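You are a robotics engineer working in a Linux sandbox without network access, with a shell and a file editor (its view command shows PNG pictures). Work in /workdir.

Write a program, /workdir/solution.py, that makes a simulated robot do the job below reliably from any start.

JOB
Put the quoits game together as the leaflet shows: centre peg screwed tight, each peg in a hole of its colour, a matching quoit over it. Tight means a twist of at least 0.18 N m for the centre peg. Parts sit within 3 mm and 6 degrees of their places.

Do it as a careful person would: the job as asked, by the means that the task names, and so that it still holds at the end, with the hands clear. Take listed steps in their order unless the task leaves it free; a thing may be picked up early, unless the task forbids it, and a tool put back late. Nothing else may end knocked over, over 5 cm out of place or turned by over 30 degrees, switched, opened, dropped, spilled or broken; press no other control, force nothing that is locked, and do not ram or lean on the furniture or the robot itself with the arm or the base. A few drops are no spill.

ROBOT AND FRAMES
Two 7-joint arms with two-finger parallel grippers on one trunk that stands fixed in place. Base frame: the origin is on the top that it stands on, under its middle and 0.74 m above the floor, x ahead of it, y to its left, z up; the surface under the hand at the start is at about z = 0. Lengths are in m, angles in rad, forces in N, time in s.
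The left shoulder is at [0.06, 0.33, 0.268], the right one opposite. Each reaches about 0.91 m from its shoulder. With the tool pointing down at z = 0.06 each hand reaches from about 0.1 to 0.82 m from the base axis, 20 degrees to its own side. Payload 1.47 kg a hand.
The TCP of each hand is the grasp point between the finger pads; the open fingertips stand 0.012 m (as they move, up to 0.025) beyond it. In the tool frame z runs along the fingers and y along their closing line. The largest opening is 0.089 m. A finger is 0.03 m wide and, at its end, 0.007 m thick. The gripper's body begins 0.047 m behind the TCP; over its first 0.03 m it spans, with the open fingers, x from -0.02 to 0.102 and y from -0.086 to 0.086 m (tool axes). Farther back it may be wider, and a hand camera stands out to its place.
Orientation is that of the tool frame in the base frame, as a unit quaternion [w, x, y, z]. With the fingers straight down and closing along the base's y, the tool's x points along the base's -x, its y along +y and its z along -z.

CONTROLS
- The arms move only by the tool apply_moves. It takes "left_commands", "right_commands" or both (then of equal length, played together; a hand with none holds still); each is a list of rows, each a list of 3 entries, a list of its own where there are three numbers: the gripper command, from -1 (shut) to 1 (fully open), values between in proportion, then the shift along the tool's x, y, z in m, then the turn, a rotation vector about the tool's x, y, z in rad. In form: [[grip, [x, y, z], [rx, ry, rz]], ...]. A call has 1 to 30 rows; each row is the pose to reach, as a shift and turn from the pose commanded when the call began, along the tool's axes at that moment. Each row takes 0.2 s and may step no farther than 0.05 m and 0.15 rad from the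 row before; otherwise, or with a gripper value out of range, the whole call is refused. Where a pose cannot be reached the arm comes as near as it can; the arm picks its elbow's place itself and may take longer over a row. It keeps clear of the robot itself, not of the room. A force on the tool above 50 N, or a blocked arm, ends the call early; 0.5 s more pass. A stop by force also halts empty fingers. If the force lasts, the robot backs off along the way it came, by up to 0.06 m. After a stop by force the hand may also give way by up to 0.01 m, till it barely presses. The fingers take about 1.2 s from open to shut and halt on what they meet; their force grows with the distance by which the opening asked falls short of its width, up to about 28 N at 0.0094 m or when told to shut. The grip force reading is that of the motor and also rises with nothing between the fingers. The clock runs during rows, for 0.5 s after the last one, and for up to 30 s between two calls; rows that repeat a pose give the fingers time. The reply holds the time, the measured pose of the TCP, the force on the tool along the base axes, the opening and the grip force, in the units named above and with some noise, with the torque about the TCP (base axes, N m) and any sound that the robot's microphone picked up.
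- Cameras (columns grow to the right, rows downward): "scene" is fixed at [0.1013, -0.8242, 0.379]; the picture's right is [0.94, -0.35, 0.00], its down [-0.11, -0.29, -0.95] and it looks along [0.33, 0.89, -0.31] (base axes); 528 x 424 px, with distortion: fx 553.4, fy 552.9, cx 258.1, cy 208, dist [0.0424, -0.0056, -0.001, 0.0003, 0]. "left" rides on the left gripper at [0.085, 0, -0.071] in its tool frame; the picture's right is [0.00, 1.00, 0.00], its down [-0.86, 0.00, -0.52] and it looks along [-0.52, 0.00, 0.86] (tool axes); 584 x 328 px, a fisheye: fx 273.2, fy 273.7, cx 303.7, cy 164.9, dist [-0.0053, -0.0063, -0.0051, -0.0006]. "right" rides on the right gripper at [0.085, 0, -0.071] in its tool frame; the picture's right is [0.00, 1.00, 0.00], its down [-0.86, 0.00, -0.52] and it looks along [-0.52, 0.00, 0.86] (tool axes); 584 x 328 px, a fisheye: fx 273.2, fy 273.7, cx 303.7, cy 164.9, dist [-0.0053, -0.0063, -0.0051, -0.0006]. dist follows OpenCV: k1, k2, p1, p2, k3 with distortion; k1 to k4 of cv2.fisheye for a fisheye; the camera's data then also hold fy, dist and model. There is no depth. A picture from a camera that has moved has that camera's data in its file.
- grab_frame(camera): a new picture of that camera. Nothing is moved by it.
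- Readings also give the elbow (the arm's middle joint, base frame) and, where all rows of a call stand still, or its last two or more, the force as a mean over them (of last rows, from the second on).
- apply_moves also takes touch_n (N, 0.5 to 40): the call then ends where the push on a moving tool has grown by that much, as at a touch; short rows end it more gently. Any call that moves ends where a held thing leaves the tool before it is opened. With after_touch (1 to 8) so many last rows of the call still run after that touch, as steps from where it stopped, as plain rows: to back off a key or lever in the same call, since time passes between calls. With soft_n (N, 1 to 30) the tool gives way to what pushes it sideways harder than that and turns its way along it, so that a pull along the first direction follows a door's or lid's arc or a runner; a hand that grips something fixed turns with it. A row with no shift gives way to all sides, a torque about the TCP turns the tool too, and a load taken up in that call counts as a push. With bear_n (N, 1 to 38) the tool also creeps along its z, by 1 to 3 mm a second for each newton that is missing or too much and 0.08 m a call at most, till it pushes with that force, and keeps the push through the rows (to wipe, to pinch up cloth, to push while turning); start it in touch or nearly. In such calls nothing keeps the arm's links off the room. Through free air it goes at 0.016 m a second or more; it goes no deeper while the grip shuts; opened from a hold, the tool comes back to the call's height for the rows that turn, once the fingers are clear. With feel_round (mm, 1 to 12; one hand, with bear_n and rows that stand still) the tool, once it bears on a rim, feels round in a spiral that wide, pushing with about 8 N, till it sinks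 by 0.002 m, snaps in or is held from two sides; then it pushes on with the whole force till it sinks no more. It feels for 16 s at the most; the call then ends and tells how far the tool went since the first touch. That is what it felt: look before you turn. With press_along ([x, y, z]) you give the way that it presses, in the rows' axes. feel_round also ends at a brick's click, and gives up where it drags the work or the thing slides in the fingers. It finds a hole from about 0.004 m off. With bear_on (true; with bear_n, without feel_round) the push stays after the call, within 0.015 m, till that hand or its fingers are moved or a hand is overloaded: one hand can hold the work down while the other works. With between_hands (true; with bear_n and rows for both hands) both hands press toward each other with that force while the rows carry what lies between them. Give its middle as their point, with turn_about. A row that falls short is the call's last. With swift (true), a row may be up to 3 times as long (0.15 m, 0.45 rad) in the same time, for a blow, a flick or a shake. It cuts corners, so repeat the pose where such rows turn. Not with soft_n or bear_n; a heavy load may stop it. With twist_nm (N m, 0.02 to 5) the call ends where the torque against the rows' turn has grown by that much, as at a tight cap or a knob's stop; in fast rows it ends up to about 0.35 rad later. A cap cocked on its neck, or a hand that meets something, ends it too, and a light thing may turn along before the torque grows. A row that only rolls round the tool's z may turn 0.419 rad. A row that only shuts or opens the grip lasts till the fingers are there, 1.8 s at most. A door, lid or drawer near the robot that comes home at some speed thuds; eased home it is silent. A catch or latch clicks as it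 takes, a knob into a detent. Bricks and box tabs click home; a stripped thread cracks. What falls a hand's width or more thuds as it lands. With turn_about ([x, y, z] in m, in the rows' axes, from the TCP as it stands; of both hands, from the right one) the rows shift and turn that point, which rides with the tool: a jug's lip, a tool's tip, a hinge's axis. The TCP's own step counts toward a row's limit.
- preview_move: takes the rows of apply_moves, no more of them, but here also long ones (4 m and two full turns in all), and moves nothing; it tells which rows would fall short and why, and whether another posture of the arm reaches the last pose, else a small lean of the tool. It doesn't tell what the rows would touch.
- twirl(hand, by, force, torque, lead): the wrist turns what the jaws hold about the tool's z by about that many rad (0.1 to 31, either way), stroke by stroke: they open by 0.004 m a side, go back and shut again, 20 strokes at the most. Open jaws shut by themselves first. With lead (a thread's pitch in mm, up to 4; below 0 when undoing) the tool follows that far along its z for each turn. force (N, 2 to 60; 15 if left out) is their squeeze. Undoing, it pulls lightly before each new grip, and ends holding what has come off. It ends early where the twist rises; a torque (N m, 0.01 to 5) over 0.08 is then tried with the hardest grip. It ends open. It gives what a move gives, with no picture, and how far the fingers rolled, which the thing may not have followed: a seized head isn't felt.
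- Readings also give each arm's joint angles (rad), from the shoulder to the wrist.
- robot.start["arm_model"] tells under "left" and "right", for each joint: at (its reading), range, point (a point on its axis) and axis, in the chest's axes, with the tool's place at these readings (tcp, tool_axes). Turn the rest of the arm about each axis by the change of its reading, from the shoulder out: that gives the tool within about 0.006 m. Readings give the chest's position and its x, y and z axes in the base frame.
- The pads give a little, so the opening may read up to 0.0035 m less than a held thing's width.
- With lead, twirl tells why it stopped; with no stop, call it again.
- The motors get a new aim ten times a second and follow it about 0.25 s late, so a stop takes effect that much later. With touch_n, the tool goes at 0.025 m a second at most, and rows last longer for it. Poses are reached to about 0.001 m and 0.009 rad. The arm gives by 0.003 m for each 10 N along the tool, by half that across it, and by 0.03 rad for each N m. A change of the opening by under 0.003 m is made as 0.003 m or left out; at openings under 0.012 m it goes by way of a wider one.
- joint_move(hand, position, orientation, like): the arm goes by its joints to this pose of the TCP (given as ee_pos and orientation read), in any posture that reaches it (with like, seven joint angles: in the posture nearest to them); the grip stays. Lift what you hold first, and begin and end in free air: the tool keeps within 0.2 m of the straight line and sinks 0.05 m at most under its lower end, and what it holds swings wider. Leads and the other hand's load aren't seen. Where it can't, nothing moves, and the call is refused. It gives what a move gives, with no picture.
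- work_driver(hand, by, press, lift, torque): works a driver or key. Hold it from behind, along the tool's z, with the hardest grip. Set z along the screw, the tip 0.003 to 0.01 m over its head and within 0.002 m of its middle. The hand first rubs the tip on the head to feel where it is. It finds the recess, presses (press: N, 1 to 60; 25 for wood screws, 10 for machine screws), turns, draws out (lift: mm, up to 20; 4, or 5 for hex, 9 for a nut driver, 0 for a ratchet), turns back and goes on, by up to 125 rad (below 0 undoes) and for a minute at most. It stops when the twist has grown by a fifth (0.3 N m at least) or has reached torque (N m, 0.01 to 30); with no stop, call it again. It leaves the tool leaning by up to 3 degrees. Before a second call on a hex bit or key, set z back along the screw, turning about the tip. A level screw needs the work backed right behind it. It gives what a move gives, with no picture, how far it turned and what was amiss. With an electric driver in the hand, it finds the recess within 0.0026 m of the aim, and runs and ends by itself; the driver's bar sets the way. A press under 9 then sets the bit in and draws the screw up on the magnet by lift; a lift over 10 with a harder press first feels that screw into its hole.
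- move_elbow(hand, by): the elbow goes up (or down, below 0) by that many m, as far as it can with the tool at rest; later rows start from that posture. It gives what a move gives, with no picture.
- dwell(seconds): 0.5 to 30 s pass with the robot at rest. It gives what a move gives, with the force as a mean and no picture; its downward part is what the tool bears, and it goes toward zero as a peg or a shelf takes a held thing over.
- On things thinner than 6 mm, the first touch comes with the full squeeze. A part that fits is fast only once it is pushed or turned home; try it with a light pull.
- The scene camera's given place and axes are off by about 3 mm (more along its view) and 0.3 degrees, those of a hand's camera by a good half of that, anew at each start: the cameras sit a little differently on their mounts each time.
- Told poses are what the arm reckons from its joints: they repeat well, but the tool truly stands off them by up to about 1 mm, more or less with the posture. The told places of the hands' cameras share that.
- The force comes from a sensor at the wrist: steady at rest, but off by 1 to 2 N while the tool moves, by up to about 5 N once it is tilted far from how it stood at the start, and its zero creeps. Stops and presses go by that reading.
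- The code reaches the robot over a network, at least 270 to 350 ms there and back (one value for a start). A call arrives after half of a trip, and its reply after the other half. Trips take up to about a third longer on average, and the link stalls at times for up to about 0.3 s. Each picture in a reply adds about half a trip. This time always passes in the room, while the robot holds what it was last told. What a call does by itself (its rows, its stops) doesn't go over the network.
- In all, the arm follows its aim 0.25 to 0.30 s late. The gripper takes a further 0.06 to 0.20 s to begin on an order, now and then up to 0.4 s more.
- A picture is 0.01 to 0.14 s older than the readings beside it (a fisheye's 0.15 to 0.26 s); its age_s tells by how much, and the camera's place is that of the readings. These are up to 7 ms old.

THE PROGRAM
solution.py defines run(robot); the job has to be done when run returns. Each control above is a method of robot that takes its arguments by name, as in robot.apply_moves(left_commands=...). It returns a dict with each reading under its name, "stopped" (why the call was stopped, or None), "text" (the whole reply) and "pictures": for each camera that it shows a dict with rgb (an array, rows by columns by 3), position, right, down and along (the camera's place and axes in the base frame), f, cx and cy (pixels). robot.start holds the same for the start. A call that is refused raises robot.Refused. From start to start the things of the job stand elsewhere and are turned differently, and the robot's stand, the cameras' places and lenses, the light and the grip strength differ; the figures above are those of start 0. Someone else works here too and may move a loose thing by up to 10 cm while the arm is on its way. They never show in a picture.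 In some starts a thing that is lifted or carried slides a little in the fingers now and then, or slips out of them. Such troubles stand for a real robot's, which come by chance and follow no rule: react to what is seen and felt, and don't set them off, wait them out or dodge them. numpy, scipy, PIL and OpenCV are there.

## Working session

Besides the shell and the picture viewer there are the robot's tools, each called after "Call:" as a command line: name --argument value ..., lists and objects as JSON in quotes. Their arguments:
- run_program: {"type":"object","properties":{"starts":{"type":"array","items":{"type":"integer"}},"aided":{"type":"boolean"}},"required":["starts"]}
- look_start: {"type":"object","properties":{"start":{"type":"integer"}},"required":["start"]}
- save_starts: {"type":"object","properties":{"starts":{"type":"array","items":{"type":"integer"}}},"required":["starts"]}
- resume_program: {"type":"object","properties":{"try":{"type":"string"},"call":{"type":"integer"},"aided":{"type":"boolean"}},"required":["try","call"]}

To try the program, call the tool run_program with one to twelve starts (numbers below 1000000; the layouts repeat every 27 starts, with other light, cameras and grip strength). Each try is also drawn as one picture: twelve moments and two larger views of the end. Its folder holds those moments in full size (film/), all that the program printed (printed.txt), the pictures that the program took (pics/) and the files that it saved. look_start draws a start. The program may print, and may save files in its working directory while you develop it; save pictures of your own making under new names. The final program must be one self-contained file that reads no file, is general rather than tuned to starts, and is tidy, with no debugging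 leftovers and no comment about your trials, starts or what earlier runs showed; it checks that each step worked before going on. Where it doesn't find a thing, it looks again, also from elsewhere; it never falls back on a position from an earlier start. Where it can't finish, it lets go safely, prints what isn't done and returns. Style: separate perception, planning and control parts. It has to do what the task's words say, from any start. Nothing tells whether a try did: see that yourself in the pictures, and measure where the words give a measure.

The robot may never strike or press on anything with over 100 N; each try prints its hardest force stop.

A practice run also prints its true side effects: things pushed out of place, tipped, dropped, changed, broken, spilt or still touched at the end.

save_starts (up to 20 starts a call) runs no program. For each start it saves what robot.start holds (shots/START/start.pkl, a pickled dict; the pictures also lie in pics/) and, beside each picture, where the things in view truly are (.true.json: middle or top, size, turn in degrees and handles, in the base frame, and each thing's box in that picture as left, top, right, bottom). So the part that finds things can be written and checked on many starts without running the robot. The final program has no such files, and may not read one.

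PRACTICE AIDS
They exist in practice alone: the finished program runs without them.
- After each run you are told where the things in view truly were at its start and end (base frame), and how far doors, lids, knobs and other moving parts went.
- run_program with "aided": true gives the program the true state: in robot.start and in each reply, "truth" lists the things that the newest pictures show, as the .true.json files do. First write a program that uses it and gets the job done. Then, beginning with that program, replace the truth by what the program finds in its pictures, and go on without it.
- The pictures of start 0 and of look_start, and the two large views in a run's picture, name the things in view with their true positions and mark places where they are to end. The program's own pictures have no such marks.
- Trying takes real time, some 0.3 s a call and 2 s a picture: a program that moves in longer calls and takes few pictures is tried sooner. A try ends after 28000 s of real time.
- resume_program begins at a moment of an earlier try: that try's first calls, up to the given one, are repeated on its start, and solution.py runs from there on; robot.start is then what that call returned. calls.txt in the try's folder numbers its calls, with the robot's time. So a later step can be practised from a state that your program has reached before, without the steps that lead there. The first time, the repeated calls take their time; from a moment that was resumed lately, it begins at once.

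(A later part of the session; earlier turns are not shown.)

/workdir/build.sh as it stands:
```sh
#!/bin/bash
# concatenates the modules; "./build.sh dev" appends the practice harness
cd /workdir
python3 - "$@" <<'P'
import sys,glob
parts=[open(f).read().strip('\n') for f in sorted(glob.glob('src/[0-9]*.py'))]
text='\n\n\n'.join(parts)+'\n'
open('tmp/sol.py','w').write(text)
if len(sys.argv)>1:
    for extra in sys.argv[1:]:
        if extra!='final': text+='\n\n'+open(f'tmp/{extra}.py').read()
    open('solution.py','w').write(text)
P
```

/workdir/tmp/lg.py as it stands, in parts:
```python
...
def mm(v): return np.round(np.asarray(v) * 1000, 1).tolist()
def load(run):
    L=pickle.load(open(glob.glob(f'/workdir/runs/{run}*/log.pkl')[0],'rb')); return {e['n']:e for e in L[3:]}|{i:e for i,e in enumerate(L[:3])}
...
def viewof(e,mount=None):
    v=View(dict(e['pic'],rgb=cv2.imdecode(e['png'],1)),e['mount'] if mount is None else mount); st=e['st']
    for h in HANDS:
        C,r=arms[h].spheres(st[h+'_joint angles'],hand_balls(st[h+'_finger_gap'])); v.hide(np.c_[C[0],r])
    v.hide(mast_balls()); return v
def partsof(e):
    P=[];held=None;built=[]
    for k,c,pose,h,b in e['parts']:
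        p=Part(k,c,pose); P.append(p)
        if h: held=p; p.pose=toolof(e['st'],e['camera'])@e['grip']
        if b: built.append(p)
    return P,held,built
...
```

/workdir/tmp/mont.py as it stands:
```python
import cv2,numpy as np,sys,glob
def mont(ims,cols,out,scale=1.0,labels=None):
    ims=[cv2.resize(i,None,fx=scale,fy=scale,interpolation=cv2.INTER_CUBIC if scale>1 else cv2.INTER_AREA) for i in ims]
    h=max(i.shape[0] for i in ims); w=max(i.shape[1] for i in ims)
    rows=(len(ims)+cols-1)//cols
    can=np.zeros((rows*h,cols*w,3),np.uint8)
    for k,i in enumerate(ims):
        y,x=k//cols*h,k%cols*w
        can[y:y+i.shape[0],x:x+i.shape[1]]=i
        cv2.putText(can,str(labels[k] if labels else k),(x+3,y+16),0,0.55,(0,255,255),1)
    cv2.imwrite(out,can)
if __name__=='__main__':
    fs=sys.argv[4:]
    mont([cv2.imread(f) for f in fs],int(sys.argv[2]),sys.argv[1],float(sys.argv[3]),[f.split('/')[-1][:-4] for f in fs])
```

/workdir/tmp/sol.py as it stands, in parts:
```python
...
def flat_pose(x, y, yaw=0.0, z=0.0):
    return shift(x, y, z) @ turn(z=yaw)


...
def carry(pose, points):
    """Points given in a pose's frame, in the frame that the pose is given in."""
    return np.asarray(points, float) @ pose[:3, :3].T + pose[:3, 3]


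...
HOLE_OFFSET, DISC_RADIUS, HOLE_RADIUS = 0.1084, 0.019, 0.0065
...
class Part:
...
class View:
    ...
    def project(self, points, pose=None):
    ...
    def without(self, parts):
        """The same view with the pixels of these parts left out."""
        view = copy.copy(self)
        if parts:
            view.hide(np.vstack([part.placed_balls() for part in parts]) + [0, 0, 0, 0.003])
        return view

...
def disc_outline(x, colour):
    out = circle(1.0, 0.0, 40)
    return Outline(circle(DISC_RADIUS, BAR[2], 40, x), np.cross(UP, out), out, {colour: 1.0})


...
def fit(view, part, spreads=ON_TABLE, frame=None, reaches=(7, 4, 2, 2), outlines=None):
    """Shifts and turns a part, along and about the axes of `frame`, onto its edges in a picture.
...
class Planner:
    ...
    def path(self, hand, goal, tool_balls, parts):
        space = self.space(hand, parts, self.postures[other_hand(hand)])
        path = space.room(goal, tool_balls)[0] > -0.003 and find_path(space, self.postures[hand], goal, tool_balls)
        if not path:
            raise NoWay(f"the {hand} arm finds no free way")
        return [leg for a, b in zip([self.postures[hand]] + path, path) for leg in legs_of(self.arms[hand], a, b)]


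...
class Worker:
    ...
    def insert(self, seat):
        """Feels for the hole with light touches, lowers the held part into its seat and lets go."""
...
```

```bash
cd /workdir && cat tmp/dev.py tmp/lg.py; ls runs/ runs/012_start21; ls tmp
```

```text
# ---- practice harness
import pickle, time, traceback
DEV = dict(truth=[], n=2, log=[], t0=time.time(), job=None, calls=0)
np.set_printoptions(suppress=True, linewidth=200, legacy='1.25')
def mm(v): return np.round(np.asarray(v) * 1000, 1).tolist()
def say(*a): print('[%4.0f %4.0f p%d c%d]' % (DEV.get('time', 0), time.time() - DEV['t0'], DEV['n'], DEV['calls']), *a, flush=True)
class Proxy:
    def __init__(s, r): s.r, s.start, s.Refused = r, r.start, r.Refused
    def __getattr__(s, name):
        def call(**k):
            rep = getattr(s.r, name)(**k); DEV['calls'] += 1
            if name == 'grab_frame': DEV['truth'] = rep.get('truth', []); DEV['n'] += 1; DEV['pic'] = (k['camera'], rep['pictures'][k['camera']])
            else:
                DEV['time'] = rep['time_s']
                if rep['stopped'] and 'as much as was asked' not in rep['stopped']: say('   STOP', name, rep['stopped'][:150])
                if name == 'joint_move':
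                    d = np.array(rep[k['hand'] + '_joint angles']) - k['like']
                    if np.abs(d).max() > 0.3: say('   JM off', d.round(2), np.round(k['like'], 2))
                snd = {a: b for a, b in rep.items() if 'sound' in a or 'hear' in a}
                if snd: say('   SOUND', snd)
            return rep
        return call
def terr(part):
    T = [t for t in DEV['truth'] if t['name'].endswith(part.name if part.kind != 'holder' else 'holder')]
    if not T: return '?'
    t = min(T, key=lambda t: np.linalg.norm(part.middle - t['centre']))
    mid = part.middle if part.is_rod else carry(part.pose, [0, 0, {'quoit': .007, 'holder': .011}.get(part.kind, .016 if part.colour == 'red' else .01)])
    s = str(mm(mid - t['centre'])).replace(' ', '')
    if part.kind in ('bar', 'holder'): s += 'y%.1f' % wrap(np.degrees(heading(part.pose)) - t['yaw'], 180)
    if t['tilt'] or lean(part.pose) > .01: s += 't%d/%.1f' % (t['tilt'], np.degrees(lean(part.pose)))
    return s
def short(p): return ''.join(w[0] for w in p.name.split())
def hook(cls, name, before=None, after=None):
    f = getattr(cls, name)
    def g(self, *a, **k):
        if before: before(self, *a, **k)
        r = f(self, *a, **k)
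        if after: after(self, r, *a, **k)
        return r
    setattr(cls, name, g)
def logview(body, view, camera, picture=None):
    j = DEV['job']; sc = getattr(j, 'scene', None); w = getattr(j, 'worker', None)
    pic = picture or DEV['pic'][1]
    DEV['log'].append(dict(n=DEV['n'], camera=camera, png=cv2.imencode('.png', np.asarray(pic['rgb']))[1], pic={k: v for k, v in pic.items() if k != 'rgb'},
        st={k: v for k, v in body.readings.items() if k.startswith(('left', 'right')) and 'joints' not in k}, mount=body.mounts[camera], truth=DEV['truth'],
        parts=[(p.kind, p.colour, p.pose.copy(), p is sc.held, p in sc.built) for p in sc.parts] if sc else [], grip=w and w.grip,
        room=sc and (sc.room.table, sc.room.half_size, sc.room.leaflet)))
hook(Body, 'view', after=logview)
hook(Job, '__init__', before=lambda s, r: DEV.update(job=s), after=lambda s, r, _: say('survey: missing', [p.name for p in s.scene.missing], 'mounts', {h: (mm(s.body.mounts[h][:3, 3]), mm(rotvec(s.body.mounts[h]))) for h in HANDS}, '\n     ', ' '.join(short(p) + str(np.round(p.middle[:2], 3)) + 'L' * int(p.lying) for p in s.scene.parts)))
hook(Scene, 'track', after=lambda s, r, v: say('  track', ' '.join(short(p) + terr(p) for p in r)))
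hook(Scene, 'measure_seat', after=lambda s, r, v, seat: say('  seat', r, terr(seat.bar), mm(seat.pose[:2, 3])))
hook(Scene, 'find_seated', after=lambda s, r, v, seat: say('  seated', seat.name, '%.2f' % r[0], 'off', mm((r[1].pose - seat.pose)[:2, 3]), 'lean %.1f' % np.degrees(lean(r[1].pose)), terr(r[1])))
hook(Scene, 'take_stock', after=lambda s, r, v: say('  stock', len(v), 'missing', [p.name for p in s.missing]))
hook(Worker, 'take', before=lambda s, p, r: say('TAKE', p.name, r.hand, 'cost %.1f' % r.cost, 'at', p.middle.round(3), 'tilt %.0f' % np.degrees(np.pi - lean(r.contact)), 'q', r.posture.round(1)), after=lambda s, res, p, r: say('  took', res, s.hand.gap, s.hand.reading('grip_force')))
hook(Worker, 'bring', before=lambda s, seats: say(' BRING', [x.pose[:2, 3].round(3).tolist() for x in seats]), after=lambda s, r, seats: say('  q', s.hand.posture.round(1)))
hook(Worker, 'look_at', before=lambda s, p, *a: say(' LOOK AT', p.round(2)))
hook(Worker, 'let_go', before=lambda s: say('  let go at', mm((s.hand.pose @ s.grip)[:3, 3]), 'F', s.hand.reading('wrist_force')))
hook(Worker, 'screw_tight', before=lambda s: say('SCREW'))
hook(Worker, 'tighten', after=lambda s, r: say('  twist %.2f' % r))
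hook(Hand, 'roll', after=lambda s, r, a, st, **k: k and say('   roll %.2f' % a, 'stop' * bool(r), mm(s.pose[:3, 3]), 'F', s.reading('wrist_force'), 'M', s.reading('moment'), s.gap))
hook(HoleSearch, 'missed', before=lambda s, o: say('   miss aim', mm(s.best()), 'at', mm(o), 'h %.1f' % (1000 * DEV['job'].worker.height())))
hook(Job, 'inspect', before=lambda s: say('INSPECT'))
hook(Job, 'put_back', before=lambda s: say('PUT BACK'))
hook(Job, 'shift_part', before=lambda s, p, g: say('SHIFT', p.name))
_fih = find_in_hand
def find_in_hand(view, part, tool):
    r = _fih(view, part, tool); d = inverse(tool) @ r[1].pose @ inverse(part.pose) @ tool
    say('  in hand %.2f' % r[0], 'd', mm(d[:3, 3]), 'rot', np.degrees(rotvec(d)).round(1).tolist(), 'origin moved', mm((inverse(tool) @ r[1].pose - inverse(tool) @ part.pose)[:3, 3]), terr(r[1])); return r
_cs = choose_site
def choose_site(p):
    r = _cs(p); say('site', r[:2, 3].round(3), np.degrees(heading(r)).round()); return r
_run = run
def run(robot):
    try: _run(Proxy(robot))
    except Exception: traceback.print_exc(); print(traceback.format_exc())
    finally:
        say('END'); pickle.dump(DEV['log'], open('log.pkl', 'wb'))
import sys,pickle,time,glob; sys.path.insert(0,'/workdir/tmp')
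from sol import *
from mont import mont
np.set_printoptions(suppress=True, linewidth=200, legacy='1.25')
st0=pickle.load(open('/workdir/shots/0/start.pkl','rb')); arms={h:Arm(st0,h) for h in HANDS}
def mm(v): return np.round(np.asarray(v) * 1000, 1).tolist()
def load(run):
    L=pickle.load(open(glob.glob(f'/workdir/runs/{run}*/log.pkl')[0],'rb')); return {e['n']:e for e in L[3:]}|{i:e for i,e in enumerate(L[:3])}
def toolof(st,h):
    T=shift(*st[h+'_ee_pos']);T[:3,:3]=Rotation.from_quat(np.roll(st[h+'_orientation'],-1)).as_matrix();return T
def viewof(e,mount=None):
    v=View(dict(e['pic'],rgb=cv2.imdecode(e['png'],1)),e['mount'] if mount is None else mount); st=e['st']
    for h in HANDS:
        C,r=arms[h].spheres(st[h+'_joint angles'],hand_balls(st[h+'_finger_gap'])); v.hide(np.c_[C[0],r])
    v.hide(mast_balls()); return v
def partsof(e):
    P=[];held=None;built=[]
    for k,c,pose,h,b in e['parts']:
        p=Part(k,c,pose); P.append(p)
        if h: held=p; p.pose=toolof(e['st'],e['camera'])@e['grip']
        if b: built.append(p)
    return P,held,built
def named(P,n): return [p for p in P if p.name==n]
def draw(view,items,S=3,crop=None,reach=2,gamma=.7):
    im=cv2.resize(view.rgb[...,::-1].astype(np.uint8),None,fx=S,fy=S,interpolation=cv2.INTER_CUBIC)
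    im=(255*(im/255.)**gamma).astype(np.uint8); U=[]
    for it in items:
        e,pose=(match_part(view,it,reach),it.pose) if isinstance(it,Part) else it
        if not len(e.points): continue
        uv=view.project(carry(pose,e.points)); U.append(uv)
        for a,b,w in zip(uv,e.found,e.weights):
            cv2.circle(im,tuple(np.round((a+.5)*S-.5).astype(int)),1,(255,255,255),-1)
            if w>.2: cv2.circle(im,tuple(np.round((b+.5)*S-.5).astype(int)),1,(0,255,0),-1)
    if crop is None: return im
    if np.isscalar(crop):
        U=np.vstack(U); lo=np.maximum(U.min(0)-crop,0).astype(int); hi=(U.max(0)+crop).astype(int); crop=(*lo,*hi)
    return im[crop[1]*S:crop[3]*S,crop[0]*S:crop[2]*S]
def fitin(im,w=500,h=420):
    s=min(w/im.shape[1],h/im.shape[0]); return cv2.resize(im,None,fx=s,fy=s,interpolation=cv2.INTER_AREA if s<1 else cv2.INTER_CUBIC)
def sheet(run,ns,cols=3,w=584,crop=None,over=True):
    L=load(run); ims=[]
    for n in ns:
        e=L[n]; v=viewof(e); P,held,built=partsof(e)
        ims.append(fitin(draw(v,[p for p in P if np.linalg.norm(p.middle-v.eye)<.5] if over else [],2,crop),w,w))
    mont(ims,cols,'/workdir/tmp/a.jpg',labels=[str(n) for n in ns])
if __name__=='__main__':
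    a=sys.argv; sheet(a[1],list(map(int,a[2].split(','))),int(a[3]) if len(a)>3 else 3,int(a[4]) if len(a)>4 else 584)
runs/:
003_start0
004_start0
005_start0
006_start0
007_start0
008_start0
009_start0
010_start11
010_start15
010_start16
010_start20
010_start21
010_start23
010_start3
010_start5
010_start7
010_start8
011_start0
012_start21

runs/012_start21:
calls.txt
film
film.png
log.pkl
pics
printed.txt
solution.py
a.jpg
a.png
a0.png
a14.png
a15.png
b.jpg
body.py
c1.py
camlib.py
dbg.py
dev.py
exp.py
exphead.py
k0.py
kin.py
layouts.py
lg.py
m0.jpg
m1.jpg
m2.jpg
mont.py
mount0.pkl
o1.txt
o2.txt
ov.py
ov2.py
p1.py
p2.py
s0_left.png
s0_right.png
s0_scene.png
sol.py
t1.py
t2.py
t3.py
t4.py
t5.py
t6.py
t7.py
v1.py
```

View /workdir/runs/012_start21/film.png

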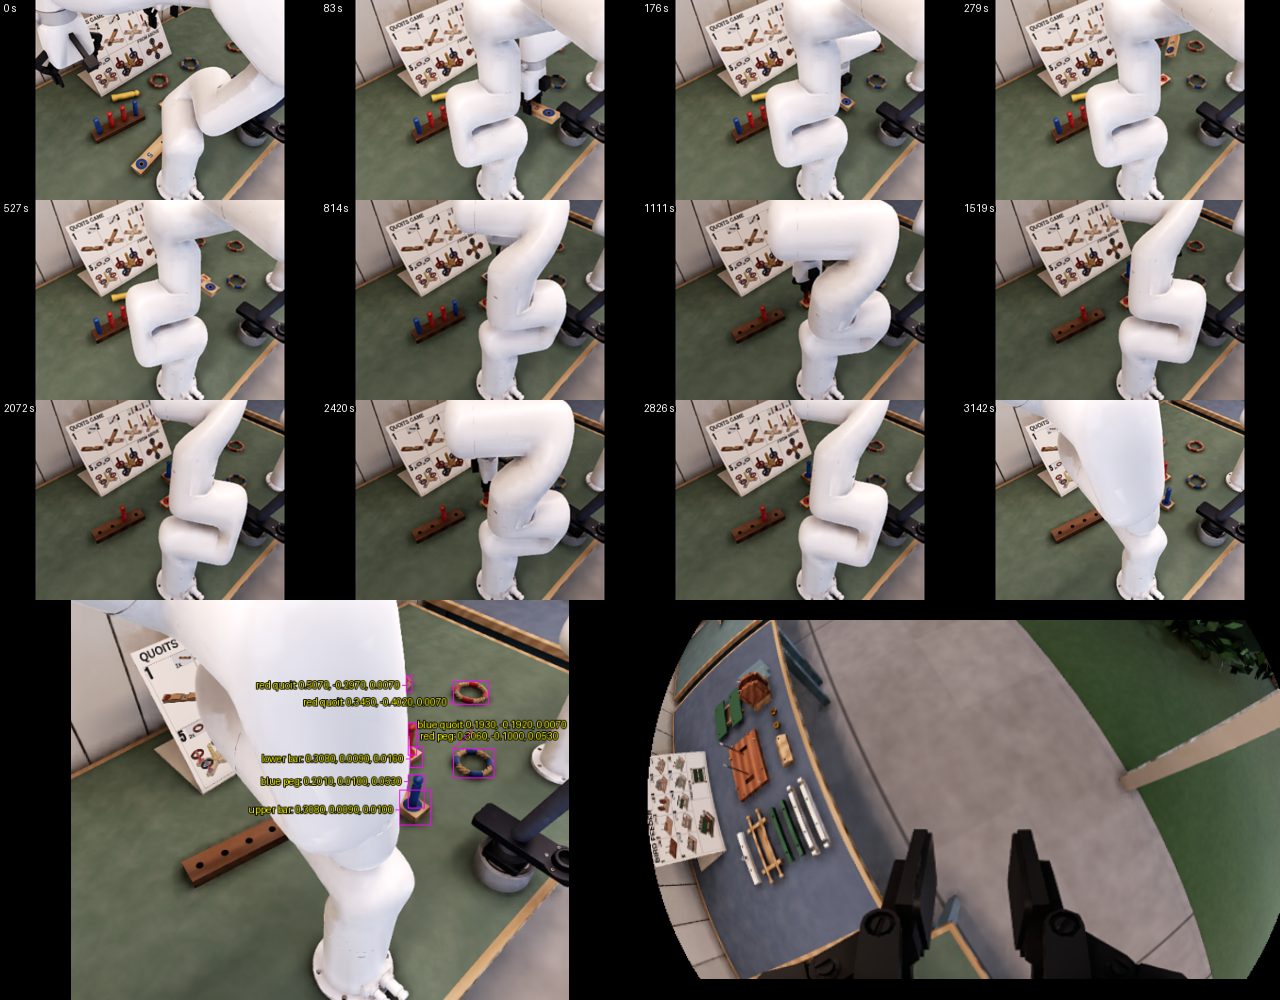

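```bash
cd /workdir && head -c 5000 runs/012_start21/printed.txt; python3 -c "
import sys; sys.path.insert(0,'tmp')
from lg import *
L=load('012'); e=L[15]
for t in e['truth']: print(t)
print(e['pic'])
"
```

```text
[   8   18 p8 c9]   stock 9 missing []
[   8   19 p8 c9] survey: missing [] mounts {'left': ([0.7, -0.3, -0.3], [0.6, 2.5, 1.2]), 'right': ([0.7, 0.4, -0.5], [-0.3, 0.8, 0.2])} 
      lb[0.3   0.021] ub[0.189 0.267] cp[0.459 0.218]L rp[0.353 0.302] rp[0.363 0.352] bp[0.344 0.255] bp[0.372 0.401] rq[0.431 0.052] rq[ 0.344 -0.398] bq[ 0.412 -0.131] bq[ 0.194 -0.188] h[0.359 0.327]
[   8   22 p8 c9] site [0.3   0.021] -92.0
[   8   22 p8 c9] SHIFT red quoit
[   8   23 p8 c9] TAKE red quoit right cost 1.0 at [0.431 0.052 0.01 ] tilt 50 q [ 1.1  0.6  0.   1.6 -0.8  1.4  2.3]
[  25   37 p9 c13]   track lb[-1.6,0.1,0.0]y0.1 rq[-0.5,1.5,0.0] bq[-1.2,-0.3,0.0]
[  37   48 p9 c17]   took True 0.0122 28.1
[  37   48 p9 c17]  BRING [[0.5, -0.275]]
[  40   54 p10 c19]   in hand 0.36 d [-6.7, 0.5, 12.2] rot [0.9, 20.3, 0.1] origin moved [-1.7, 0.2, 23.7] [-3.8,7.4,-17.5]t0/20.3
[  40   54 p10 c19]   track rq[-1.4,1.1,0.0]
[  43   58 p10 c20]   q [ 0.4  0.3  0.   2.1 -1.   1.2  2.3]
[  52   70 p10 c23]   let go at [499.9, -275.1, -0.1] F [-1.0, 2.7, 0.2]
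[  55   75 p11 c26]   track rq[-1.2,0.8,0.0]
[  55   75 p11 c26] TAKE upper bar right cost 1.9 at [0.189 0.267 0.01 ] tilt 0 q [ 1.3  0.4  0.   1.8 -0.   0.9 -0.3]
[  68   88 p12 c31]   track ub[0.8,-0.5,-0.0]y-0.7 cp[2.1,-0.6,0.3]t92/91.3 rp[2.4,0.1,0.0] bp[2.7,-0.8,0.0] h[-3.9,-0.4,-0.0]y-0.7
[  80  100 p12 c35]   took True 0.0449 27.2
[  80  100 p12 c35]  BRING [[0.298, 0.02]]
[  84  108 p13 c38]   in hand 0.75 d [-1.3, -0.4, -1.5] rot [0.1, -0.2, 0.3] origin moved [-1.4, -0.2, -1.3] [-0.6,0.4,1.0]y-0.1
[  84  108 p13 c38]   track lb[-0.7,0.3,-0.0]y0.3 bq[-1.6,-0.4,-0.0]
[  87  110 p13 c39]   q [ 1.  -0.1  0.1  2.4  0.   0.8  1.1]
[  91  117 p14 c41]   in hand 0.95 d [0.4, 0.2, -0.1] rot [-0.1, 0.3, 0.1] origin moved [0.5, 0.3, -0.3] [-1.7,-0.2,1.3]y-0.6t1/0.6
[  91  117 p14 c41]   seat True [-0.6,1.6,-0.0]y0.3 [299.4, 21.6]
[  96  123 p14 c43]    miss aim [0.0, 0.0] at [0.1, 0.5] h 23.9
[ 102  131 p14 c47]    miss aim [0.0, -0.2] at [0.1, -0.2] h 21.9
[ 106  137 p14 c50]    miss aim [-0.6, 0.0] at [-0.9, 0.6] h 22.1
[ 112  145 p14 c54]    miss aim [-0.4, -0.4] at [-0.4, -0.1] h 22.0
[ 114  148 p15 c56]   in hand 0.98 d [-0.2, 0.3, -1.6] rot [0.1, 0.2, -0.0] origin moved [-0.1, 0.2, -1.7] [-1.1,0.5,1.7]y-0.6
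[ 114  148 p15 c56]   seat True [-0.6,1.5,-0.0]y0.3 [299.4, 21.5]
[ 119  155 p15 c59]    miss aim [0.6, -0.4] at [0.4, -0.8] h 23.2
[ 126  163 p15 c63]    miss aim [0.8, 0.2] at [0.8, 0.1] h 22.4
[ 132  170 p15 c67]    miss aim [-0.6, -0.8] at [-0.8, -1.2] h 21.4
[ 137  177 p15 c70]    miss aim [-0.8, -0.4] at [-0.1, 0.6] h 22.5
[ 138  180 p16 c72]   in hand 0.95 d [-0.0, -0.2, -1.2] rot [0.0, 0.3, -0.0] origin moved [0.1, -0.2, -1.4] [-1.4,-0.3,1.1]y-0.7
[ 138  180 p16 c72]   seat True [-0.4,1.5,0.0]y0.3 [299.6, 21.5]
[ 146  189 p16 c75]    miss aim [-0.8, -0.4] at [-1.1, -0.9] h 9.8
[ 152  197 p16 c79]    miss aim [-0.4, -0.6] at [-0.1, -0.5] h 22.7
[ 157  202 p16 c82]    miss aim [0.8, 0.8] at [0.8, 1.2] h 22.4
[ 163  210 p16 c86]    miss aim [-1.0, 0.0] at [-1.5, 0.8] h 22.2
[ 165  213 p17 c88]   in hand 0.91 d [-0.5, -0.1, -1.6] rot [-0.1, 0.2, 0.1] origin moved [-0.4, -0.0, -1.7] [-1.0,0.2,1.4]y-0.4
[ 165  213 p17 c88]   seat True [-0.5,1.9,0.0]y0.3 [299.5, 21.9]
[ 170  219 p17 c91]    miss aim [1.2, -0.4] at [1.5, -0.5] h 23.6
[ 176  227 p17 c95]    miss aim [-1.0, -0.2] at [-0.7, 0.2] h 21.8
[ 183  234 p17 c99]    miss aim [-0.2, 1.4] at [-0.1, 0.4] h 22.1
[ 188  240 p17 c102]    miss aim [-0.2, 1.4] at [-0.3, 1.9] h 22.0
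[ 189  244 p18 c104]   in hand 0.91 d [0.4, 0.0, -1.3] rot [-0.1, 0.1, 0.0] origin moved [0.4, 0.1, -1.3] [-0.7,0.5,0.9]y-0.5
[ 189  244 p18 c104]   seat True [-0.4,1.9,0.0]y0.4 [299.6, 21.9]
[ 193  248 p18 c106]    miss aim [0.2, -1.4] at [0.3, -1.0] h 22.9
[ 198  254 p18 c109]    miss aim [1.2, 0.4] at [1.9, 0.7] h 22.3
[ 204  263 p18 c113]    miss aim [1.0, 0.4] at [1.2, 0.3] h 22.0
[ 211  271 p18 c117]    miss aim [-0.2, 1.2] at [-0.3, 1.7] h 21.8
[ 212  275 p19 c119]   in hand 0.93 d [-0.3, -0.1, -1.3] rot [0.1, 0.3, -0.1] origin moved [-0.2, -0.2, -1.6] [-1.1,-0.3,1.7]y-0.5
[ 212  275 p19 c119]   seat True [-0.4,1.9,-0.0]y0.4 [299.6, 21.9]
[ 216  279 p19 c121]    miss aim [-1.2, -0.2] at [-1.4, -0.1] h 23.1
[ 222  287 p19 c125]    miss aim [1.0, -0.8] at [1.2, -1.2] h 22.4
[ 227  294 p19 c128]    miss aim [-0.4, 1.2] at [0.5, 1.7] h 21.6
[ 234  301 p19 c132]    miss aim [-0.6, 1.2] at [-0.7, 1.8] h 22.3
Trouble: the upper bar does not go into its place
[ 240  310 p19 c134] PUT BACK
[ 240  311 p19 c134]  BRING [[0.625, -0.35]]
[ 247  321 p20 c137]   in hand 0.90 d [-0.5, -0.0, -1.4] rot [0.1, 0.6, 0.0] origin moved [-0.3, -0.0, -1.9] [-0.0,-1.0,1.1]y0.1
[ 247  322 p20 c137]   track rq[-0.7,1.5,0.0]
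[ 249  324 p20 c138]   q [-0.1  0.4  0.   1.9 -0.   0.9 -1.1]
[ 257  334 p20 c141]   let go at [625.4, -349.4, 2.1] F [0.3, -0.1, -0.5]
[ 261  338 p20 c143] TAKE upper bar right cost 1.8 at [ 0.625 -0.349  0.01 ] tilt 0 q [-0.1  0.4 -0.   1.{'name': 'lower bar', 'centre': [0.3, 0.02, 0.016], 'size': [0.27, 0.045, 0.032], 'yaw': -92.0, 'tilt': 0, 'foot_top_z': [0.0, 0.032]}
{'name': 'upper bar', 'centre': [0.3, 0.021, 0.038], 'size': [0.27, 0.045, 0.02], 'yaw': -1.0, 'tilt': 0, 'foot_top_z': [0.028, 0.048]}
{'name': 'blue peg', 'centre': [0.372, 0.402, 0.055], 'size': [0.018, 0.018, 0.096], 'yaw': -100.0, 'tilt': 0, 'foot_top_z': [0.007, 0.103]}
{'name': 'blue quoit', 'centre': [0.413, -0.134, 0.007], 'size': [0.086, 0.086, 0.014], 'yaw': 6.0, 'tilt': 0, 'foot_top_z': [0.0, 0.014]}
{'name': 'red peg', 'centre': [0.363, 0.353, 0.055], 'size': [0.018, 0.018, 0.096], 'yaw': -100.0, 'tilt': 0, 'foot_top_z': [0.007, 0.103]}
{'name': 'red quoit', 'centre': [0.345, -0.402, 0.007], 'size': [0.086, 0.086, 0.014], 'yaw': -68.0, 'tilt': 0, 'foot_top_z': [0.0, 0.014]}
{'name': 'red peg', 'centre': [0.354, 0.304, 0.055], 'size': [0.018, 0.018, 0.096], 'yaw': -100.0, 'tilt': 0, 'foot_top_z': [0.007, 0.103]}
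{'name': 'red quoit', 'centre': [0.507, -0.297, 0.007], 'size': [0.086, 0.086, 0.014], 'yaw': -122.0, 'tilt': 0, 'foot_top_z': [0.0, 0.014]}
{'name': 'blue peg', 'centre': [0.345, 0.255, 0.055], 'size': [0.018, 0.018, 0.096], 'yaw': -100.0, 'tilt': 0, 'foot_top_z': [0.007, 0.103]}
{'name': 'blue quoit', 'centre': [0.193, -0.192, 0.007], 'size': [0.086, 0.086, 0.014], 'yaw': -138.0, 'tilt': 0, 'foot_top_z': [0.0, 0.014]}
{'name': 'centre peg', 'centre': [0.456, 0.217, 0.014], 'size': [0.03, 0.03, 0.117], 'yaw': -116.0, 'tilt': 92, 'foot_top_z': [-0.003, 0.03]}
{'name': 'peg holder', 'centre': [0.358, 0.328, 0.011], 'size': [0.2, 0.05, 0.022], 'yaw': -100.0, 'tilt': 0, 'foot_top_z': [0.0, 0.022]}
{'name': 'leaflet', 'centre': [0.624, 0.081, 0.133], 'size': [0.42, 0.193, 0.265], 'yaw': -90.0, 'tilt': 0, 'foot_top_z': [0.0, 0.265]}
{'position': array([0.3402, 0.021 , 0.1251]), 'right': array([-0.0226, -0.9997, -0.0024]), 'down': array([-0.8535,  0.0182,  0.5207]), 'along': array([-0.5205,  0.0138, -0.8537]), 'f': 273.2, 'cx': 303.7, 'cy': 164.9, 'fy': 273.7, 'dist': array([-0.0053, -0.0063, -0.0051, -0.0006]), 'model': 'fisheye', 'age_s': 0.198}
```

```bash
cd /workdir && ./build.sh && cat > tmp/c2.py <<'E'
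from lg import *
for k in range(0,27,3):
    s=pickle.load(open(f'/workdir/shots/{k}/start.pkl','rb'))
    print(k,[(c,p['f'],p.get('fy'),p['cx'],p['cy'],list(p['dist'])[:2]) for c,p in s['pictures'].items()])
L=load('012')
for n in sorted(L):
    e=L[n]
    if e['camera']=='scene' or n>60: continue
    v=viewof(e); P,held,built=partsof(e)
    if held: v=v.without([held])
    T=[t for t in e['truth'] if t['name']=='lower bar']
    if not T: continue
    t=T[0]; bar=Part('bar','red',flat_pose(*t['centre'][:2],np.radians(t['yaw'])))
    out=[]
    for side in (1,-1):
        c=carry(bar.pose,[side*HOLE_OFFSET,0,.02])
        if np.linalg.norm(c-v.eye)>.45: continue
        s,b=fit(v,bar,(.01,.01,0,0,0,0),reaches=(8,5,3,2,2),outlines=[disc_outline(side*HOLE_OFFSET,'red')])
        if s>.6: out.append((side,round(s,2),mm(carry(b.pose,[side*HOLE_OFFSET,0,.02])[:2]),v.project(c).round()))
    if out: print(n,e['camera'],t['centre'],t['yaw'],mm(v.eye),out)
E
cd tmp && python3 c2.py
```

```text
0 [('scene', 553.4, 552.9, 258.1, 208.0, [0.0424, -0.0056]), ('right', 273.2, 273.7, 303.7, 164.9, [-0.0053, -0.0063]), ('left', 273.2, 273.7, 303.7, 164.9, [-0.0053, -0.0063])]
3 [('scene', 515.8, 515.4, 258.1, 208.0, [0.0424, -0.0056]), ('right', 273.2, 273.7, 303.7, 164.9, [-0.0053, -0.0063]), ('left', 273.2, 273.7, 303.7, 164.9, [-0.0053, -0.0063])]
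6 [('scene', 415.3, 414.9, 258.1, 208.0, [0.0424, -0.0056]), ('right', 273.2, 273.7, 303.7, 164.9, [-0.0053, -0.0063]), ('left', 273.2, 273.7, 303.7, 164.9, [-0.0053, -0.0063])]
9 [('scene', 534.5, 534.0, 258.1, 208.0, [0.0424, -0.0056]), ('right', 273.2, 273.7, 303.7, 164.9, [-0.0053, -0.0063]), ('left', 273.2, 273.7, 303.7, 164.9, [-0.0053, -0.0063])]
12 [('scene', 412.5, 412.1, 258.1, 208.0, [0.0424, -0.0056]), ('right', 273.2, 273.7, 303.7, 164.9, [-0.0053, -0.0063]), ('left', 273.2, 273.7, 303.7, 164.9, [-0.0053, -0.0063])]
15 [('scene', 214.6, 214.4, 258.1, 208.0, [0.0424, -0.0056]), ('right', 273.2, 273.7, 303.7, 164.9, [-0.0053, -0.0063]), ('left', 273.2, 273.7, 303.7, 164.9, [-0.0053, -0.0063])]
18 [('scene', 470.7, 470.2, 258.1, 208.0, [0.0424, -0.0056]), ('right', 273.2, 273.7, 303.7, 164.9, [-0.0053, -0.0063]), ('left', 273.2, 273.7, 303.7, 164.9, [-0.0053, -0.0063])]
21 [('scene', 517.1, 516.6, 258.1, 208.0, [0.0424, -0.0056]), ('right', 273.2, 273.7, 303.7, 164.9, [-0.0053, -0.0063]), ('left', 273.2, 273.7, 303.7, 164.9, [-0.0053, -0.0063])]
24 [('scene', 573.5, 572.9, 258.1, 208.0, [0.0424, -0.0056]), ('right', 273.2, 273.7, 303.7, 164.9, [-0.0053, -0.0063]), ('left', 273.2, 273.7, 303.7, 164.9, [-0.0053, -0.0063])]
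4 right [0.3, 0.02, 0.016] -92.0 [383.4, 162.8, 410.0] [(-1, 0.9, [301.6, 129.0], array([247.,  41.]))]
6 right [0.3, 0.02, 0.016] -92.0 [469.1, 79.6, 410.0] [(-1, 0.88, [303.3, 130.1], array([270., 125.]))]
8 right [0.3, 0.02, 0.016] -92.0 [386.7, -7.2, 410.0] [(-1, 0.88, [303.4, 128.4], array([355., 110.]))]
9 right [0.3, 0.02, 0.016] -92.0 [449.7, 83.7, 246.8] [(1, 1.0, [294.7, -88.2], array([521., 221.]))]
13 right [0.3, 0.02, 0.016] -92.0 [338.3, 19.4, 202.2] [(1, 1.0, [296.0, -88.9], array([449.,  81.])), (-1, 1.0, [302.5, 129.3], array([157.,  81.]))]
14 right [0.3, 0.02, 0.016] -92.0 [340.6, 18.6, 131.0] [(1, 1.0, [296.0, -90.1], array([505., 127.])), (-1, 1.0, [302.5, 130.0], array([100., 122.]))]
15 right [0.3, 0.02, 0.016] -92.0 [340.1, 20.3, 125.7] [(1, 1.0, [295.9, -90.1], array([513., 127.])), (-1, 1.0, [302.5, 129.9], array([ 96., 122.]))]
16 right [0.3, 0.02, 0.016] -92.0 [340.2, 20.4, 124.8] [(1, 1.0, [296.0, -90.0], array([514., 128.])), (-1, 1.0, [302.7, 129.8], array([ 96., 123.]))]
17 right [0.3, 0.02, 0.016] -92.0 [340.2, 21.3, 124.6] [(1, 1.0, [296.0, -89.7], array([515., 127.])), (-1, 1.0, [302.5, 130.2], array([ 96., 121.]))]
18 right [0.3, 0.02, 0.016] -92.0 [341.4, 21.9, 124.1] [(1, 1.0, [296.2, -89.6], array([517., 130.])), (-1, 1.0, [302.6, 130.3], array([ 98., 123.]))]
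19 right [0.3, 0.02, 0.016] -92.0 [341.4, 22.7, 124.5] [(1, 1.0, [296.2, -89.7], array([516., 128.])), (-1, 1.0, [302.7, 130.3], array([ 98., 123.]))]
22 right [0.3, 0.02, 0.016] -92.0 [258.3, 23.7, 200.9] [(1, 1.0, [296.9, -88.0], array([153.,  85.])), (-1, 1.0, [303.5, 130.2], array([446.,  86.]))]
23 right [0.3, 0.02, 0.016] -92.0 [256.7, 22.5, 128.4] [(1, 1.0, [296.8, -88.6], array([ 97., 126.])), (-1, 1.0, [303.3, 131.1], array([505., 128.]))]
24 right [0.3, 0.02, 0.016] -92.0 [259.7, 23.8, 125.0] [(1, 1.0, [296.9, -88.0], array([ 91., 123.])), (-1, 1.0, [303.4, 131.6], array([509., 129.]))]
25 right [0.3, 0.021, 0.016] -92.0 [259.4, 24.4, 123.7] [(1, 1.0, [296.9, -88.2], array([ 91., 129.])), (-1, 1.0, [303.4, 131.5], array([511., 127.]))]
26 right [0.3, 0.021, 0.016] -92.0 [258.6, 25.3, 123.2] [(1, 1.0, [296.8, -87.8], array([ 88., 125.])), (-1, 1.0, [303.4, 131.8], array([509., 128.]))]
27 right [0.299, 0.021, 0.016] -92.0 [257.1, 25.1, 123.1] [(1, 1.0, [296.3, -88.2], array([ 89., 125.])), (-1, 1.0, [303.0, 131.9], array([509., 128.]))]
28 right [0.299, 0.021, 0.016] -92.0 [256.1, 24.0, 123.2] [(1, 1.0, [296.1, -87.9], array([ 92., 126.])), (-1, 1.0, [302.7, 132.0], array([512., 131.]))]
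31 right [0.299, 0.021, 0.016] -92.0 [518.9, 17.0, 201.9] [(1, 1.0, [293.1, -87.9], array([406., 253.])), (-1, 0.88, [299.8, 130.4], array([205., 252.]))]
35 right [0.299, 0.021, 0.016] -92.0 [429.6, 18.5, 202.8] [(1, 1.0, [294.2, -88.5], array([428., 187.])), (-1, 0.98, [301.1, 129.4], array([182., 186.]))]
36 right [0.299, 0.021, 0.016] -92.0 [428.5, 16.8, 130.5] [(1, 1.0, [293.2, -89.3], array([457., 243.])), (-1, 1.0, [299.8, 131.1], array([143., 240.]))]
37 right [0.298, 0.019, 0.016] -92.0 [427.8, 16.1, 202.8] [(1, 1.0, [293.5, -89.2], array([426., 187.])), (-1, 1.0, [300.6, 129.0], array([180., 186.]))]
45 left [0.298, 0.019, 0.016] -92.0 [368.5, -26.1, 273.6] [(1, 1.0, [293.4, -89.2], array([401.,  54.])), (-1, 1.0, [300.5, 127.8], array([216., 153.]))]
46 left [0.298, 0.019, 0.016] -92.0 [371.9, -24.5, 191.2] [(1, 1.0, [292.9, -89.6], array([437.,  71.])), (-1, 1.0, [300.1, 128.3], array([190., 200.]))]
47 left [0.298, 0.019, 0.016] -92.0 [377.0, -28.1, 181.6] [(1, 1.0, [292.8, -89.8], array([444.,  73.])), (-1, 1.0, [299.9, 128.1], array([190., 202.]))]
48 left [0.3, 0.017, 0.016] -92.0 [378.5, -30.6, 271.4] [(1, 1.0, [295.2, -91.9], array([400.,  41.])), (-1, 1.0, [303.1, 125.1], array([215., 140.]))]
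49 left [0.3, 0.017, 0.016] -92.0 [358.3, -49.9, 273.2] [(1, 1.0, [295.2, -91.5], array([383.,  33.])), (-1, 1.0, [303.0, 125.6], array([233., 175.]))]
50 left [0.3, 0.017, 0.016] -92.0 [317.5, 100.5, 168.2] [(-1, 1.0, [304.2, 124.4], array([268., -21.]))]
51 left [0.301, 0.016, 0.016] -92.0 [316.4, 99.4, 167.7] [(-1, 0.92, [305.8, 123.7], array([269., -22.]))]
52 left [0.302, 0.015, 0.016] -93.0 [319.9, 99.3, 167.7] [(-1, 1.0, [307.4, 123.0], array([272., -20.]))]
54 left [0.306, 0.013, 0.016] -94.0 [320.8, 97.0, 168.5] [(-1, 0.92, [312.5, 120.8], array([281., -21.]))]
56 left [0.31, 0.011, 0.016] -91.0 [367.1, -51.9, 172.7] [(1, 1.0, [305.1, -98.1], array([430.,  39.])), (-1, 1.0, [310.5, 119.7], array([212., 237.]))]
57 right [0.308, 0.009, 0.016] -91.0 [389.4, 329.8, 260.9] [(-1, 1.0, [310.5, 116.1], array([337., 221.]))]
58 right [0.308, 0.009, 0.016] -91.0 [476.5, 67.1, 258.9] [(-1, 1.0, [310.0, 118.9], array([154., 114.]))]
59 right [0.308, 0.009, 0.016] -91.0 [473.1, 65.0, 180.2] [(-1, 1.0, [309.5, 119.1], array([111., 156.]))]
60 right [0.308, 0.009, 0.016] -92.0 [476.3, 68.9, 257.6] [(1, 1.0, [304.0, -98.7], array([302., 229.])), (-1, 1.0, [310.7, 118.8], array([154., 112.]))]
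```

```bash
cd /workdir && python3 - <<'E'
import pickle,numpy as np
for r in ('006','007','008','009'):
    import glob
    f=glob.glob(f'runs/{r}*/log.pkl')
    if not f: print(r,'none'); continue
    L=pickle.load(open(f[0],'rb'))
    print(r,len(L),[ (e[0],e[3] if len(e)>3 else None, np.round(e[2]['position'],3).tolist()) for e in L][:40])
L=pickle.load(open(glob.glob('runs/010_start3/log.pkl')[0],'rb')); print(type(L),len(L), type(L[0]) if isinstance(L,list) else L.keys())
E
ls -la --time-style=full-iso runs/010_start*/printed.txt
```

```text
006 25 [('right', 'lower bar', [0.349, 0.08, 0.179]), ('right', 'lower bar', [0.335, -0.106, 0.201]), ('left', 'upper bar', [0.417, 0.386, 0.25]), ('left', 'upper bar', [0.375, -0.146, 0.13]), ('left', 'lower bar', [0.375, -0.146, 0.13]), ('left', 'bar touch', [0.375, -0.146, 0.104]), ('left', 'upper bar', [0.376, -0.142, 0.216]), ('left', 'lower bar', [0.376, -0.142, 0.216]), ('left', 'cpeg hover', [0.266, 0.098, 0.214]), ('left', 'centre peg', [0.266, 0.099, 0.304]), ('left', 'centre peg', [0.377, 0.248, 0.077]), ('left', 'centre peg', [0.37, 0.297, 0.236]), ('left', 'standing', [0.485, 0.121, 0.248]), ('left', 'around', [0.485, 0.121, 0.169]), ('left', 'centre peg', [0.485, 0.121, 0.248]), ('left', 'upper bar', [0.485, 0.121, 0.248]), ('left', 'centre peg', [0.396, -0.205, 0.206]), ('left', 'centre peg', [0.396, -0.205, 0.2]), ('left', 'centre peg', [0.397, -0.2, 0.194]), ('left', 'centre peg', [0.279, -0.076, 0.193]), ('left', 'upper bar', [0.279, -0.076, 0.193]), ('left', 'centre peg', [0.284, -0.2, 0.191]), ('left', 'upper bar', [0.284, -0.2, 0.191]), ('left', 'centre peg', [0.314, -0.055, 0.192]), ('left', 'upper bar', [0.314, -0.055, 0.192])]
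007 19 [('left', 'centre peg', [0.397, -0.206, 0.2]), ('left', 'centre peg', [0.252, -0.133, 0.193]), ('left', 'upper bar', [0.252, -0.133, 0.193]), ('left', 'centre peg', [0.251, -0.133, 0.186]), ('left', 'upper bar', [0.251, -0.133, 0.186]), ('left', 'centre peg', [0.251, -0.134, 0.179]), ('left', 'upper bar', [0.251, -0.134, 0.179]), ('left', 'centre peg', [0.251, -0.134, 0.172]), ('left', 'upper bar', [0.251, -0.134, 0.172]), ('left', 'centre peg', [0.251, -0.133, 0.165]), ('left', 'upper bar', [0.251, -0.133, 0.165]), ('left', 'centre peg', [0.251, -0.134, 0.161]), ('left', 'upper bar', [0.251, -0.134, 0.161]), ('left', 'centre peg', [0.252, -0.134, 0.161]), ('left', 'upper bar', [0.252, -0.134, 0.161]), ('left', 'centre peg', [0.252, -0.134, 0.161]), ('left', 'upper bar', [0.252, -0.134, 0.161]), ('left', 'centre peg', [0.274, -0.088, 0.161]), ('left', 'upper bar', [0.274, -0.088, 0.161])]
008 27 [('left', 'centre peg', [0.273, -0.093, 0.188]), ('left', 'upper bar', [0.273, -0.093, 0.188]), ('left', 'centre peg', [0.296, -0.077, 0.185]), ('left', 'upper bar', [0.296, -0.077, 0.185]), ('left', 'centre peg', [0.296, -0.074, 0.303]), ('left', 'upper bar', [0.296, -0.074, 0.303]), ('left', 'peg hover', [0.348, 0.295, 0.231]), ('left', 'peg around', [0.348, 0.296, 0.161]), ('left', 'peg holder', [0.348, 0.295, 0.286]), ('left', 'blue peg', [0.348, 0.295, 0.285]), ('left', 'blue peg', [0.532, -0.157, 0.179]), ('left', 'blue peg', [0.532, -0.157, 0.158]), ('left', 'blue peg', [0.532, -0.157, 0.158]), ('left', 'blue peg', [0.534, -0.159, 0.158]), ('left', 'blue peg', [0.533, -0.157, 0.28]), ('left', 'upper bar', [0.533, -0.157, 0.28]), ('left', 'peg hover', [0.337, 0.344, 0.231]), ('left', 'peg around', [0.338, 0.344, 0.161]), ('left', 'peg holder', [0.337, 0.344, 0.285]),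 ('left', 'red peg', [0.337, 0.344, 0.285]), ('left', 'red peg', [0.426, -0.045, 0.181]), ('left', 'red peg', [0.427, -0.045, 0.174]), ('left', 'red peg', [0.429, -0.044, 0.172]), ('left', 'red peg', [0.432, -0.044, 0.171]), ('left', 'red peg', [0.438, -0.045, 0.168]), ('left', 'red peg', [0.433, -0.045, 0.291]), ('left', 'upper bar', [0.433, -0.045, 0.29])]
009 20 [('right', 'lying', [0.4, -0.035, 0.271]), ('right', 'lying', [0.45, 0.039, 0.202]), ('right', 'quoit hover', [0.514, -0.303, 0.148]), ('right', 'blue quoit', [0.514, -0.303, 0.247]), ('right', 'blue quoit', [0.528, -0.189, 0.208]), ('right', 'blue quoit', [0.53, -0.187, 0.168]), ('right', 'blue quoit', [0.53, -0.187, 0.116]), ('scene', '', [0.101, -0.824, 0.379]), ('right', 'blue quoit', [0.53, -0.187, 0.12]), ('right', 'blue quoit', [0.53, -0.187, 0.261]), ('right', 'blue peg', [0.53, -0.187, 0.261]), ('right', 'quoit hover', [0.261, -0.274, 0.191]), ('right', 'blue quoit', [0.263, -0.274, 0.289]), ('right', 'blue quoit', [0.441, -0.118, 0.266]), ('right', 'blue quoit', [0.44, -0.118, 0.225]), ('right', 'blue quoit', [0.441, -0.118, 0.174]), ('scene', '', [0.101, -0.824, 0.379]), ('right', 'blue quoit', [0.441, -0.118, 0.174]), ('right', 'blue quoit', [0.441, -0.118, 0.314]), ('right', 'blue peg', [0.441, -0.118, 0.314])]
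<class 'list'> 9 <class 'tuple'>
-rw-r--r-- 1 agent agent 0 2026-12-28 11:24:59.690615551 +0000 runs/010_start11/printed.txt
-rw-r--r-- 1 agent agent 0 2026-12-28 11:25:00.158514953 +0000 runs/010_start15/printed.txt
-rw-r--r-- 1 agent agent 0 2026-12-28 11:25:13.909076774 +0000 runs/010_start16/printed.txt
-rw-r--r-- 1 agent agent 0 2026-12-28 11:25:00.246332678 +0000 runs/010_start20/printed.txt
-rw-r--r-- 1 agent agent 0 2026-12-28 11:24:59.886415760 +0000 runs/010_start21/printed.txt
-rw-r--r-- 1 agent agent 0 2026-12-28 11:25:13.793064931 +0000 runs/010_start23/printed.txt
-rw-r--r-- 1 agent agent 0 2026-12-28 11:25:24.076893797 +0000 runs/010_start3/printed.txt
-rw-r--r-- 1 agent agent 0 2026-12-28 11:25:14.164651159 +0000 runs/010_start5/printed.txt
-rw-r--r-- 1 agent agent 0 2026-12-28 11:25:25.392039669 +0000 runs/010_start7/printed.txt
-rw-r--r-- 1 agent agent 0 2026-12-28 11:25:11.706627645 +0000 runs/010_start8/printed.txt
```

```bash
cd /workdir/tmp && python3 lg.py 012 14,36,60,61 2 800
```

```text
(no output)
```

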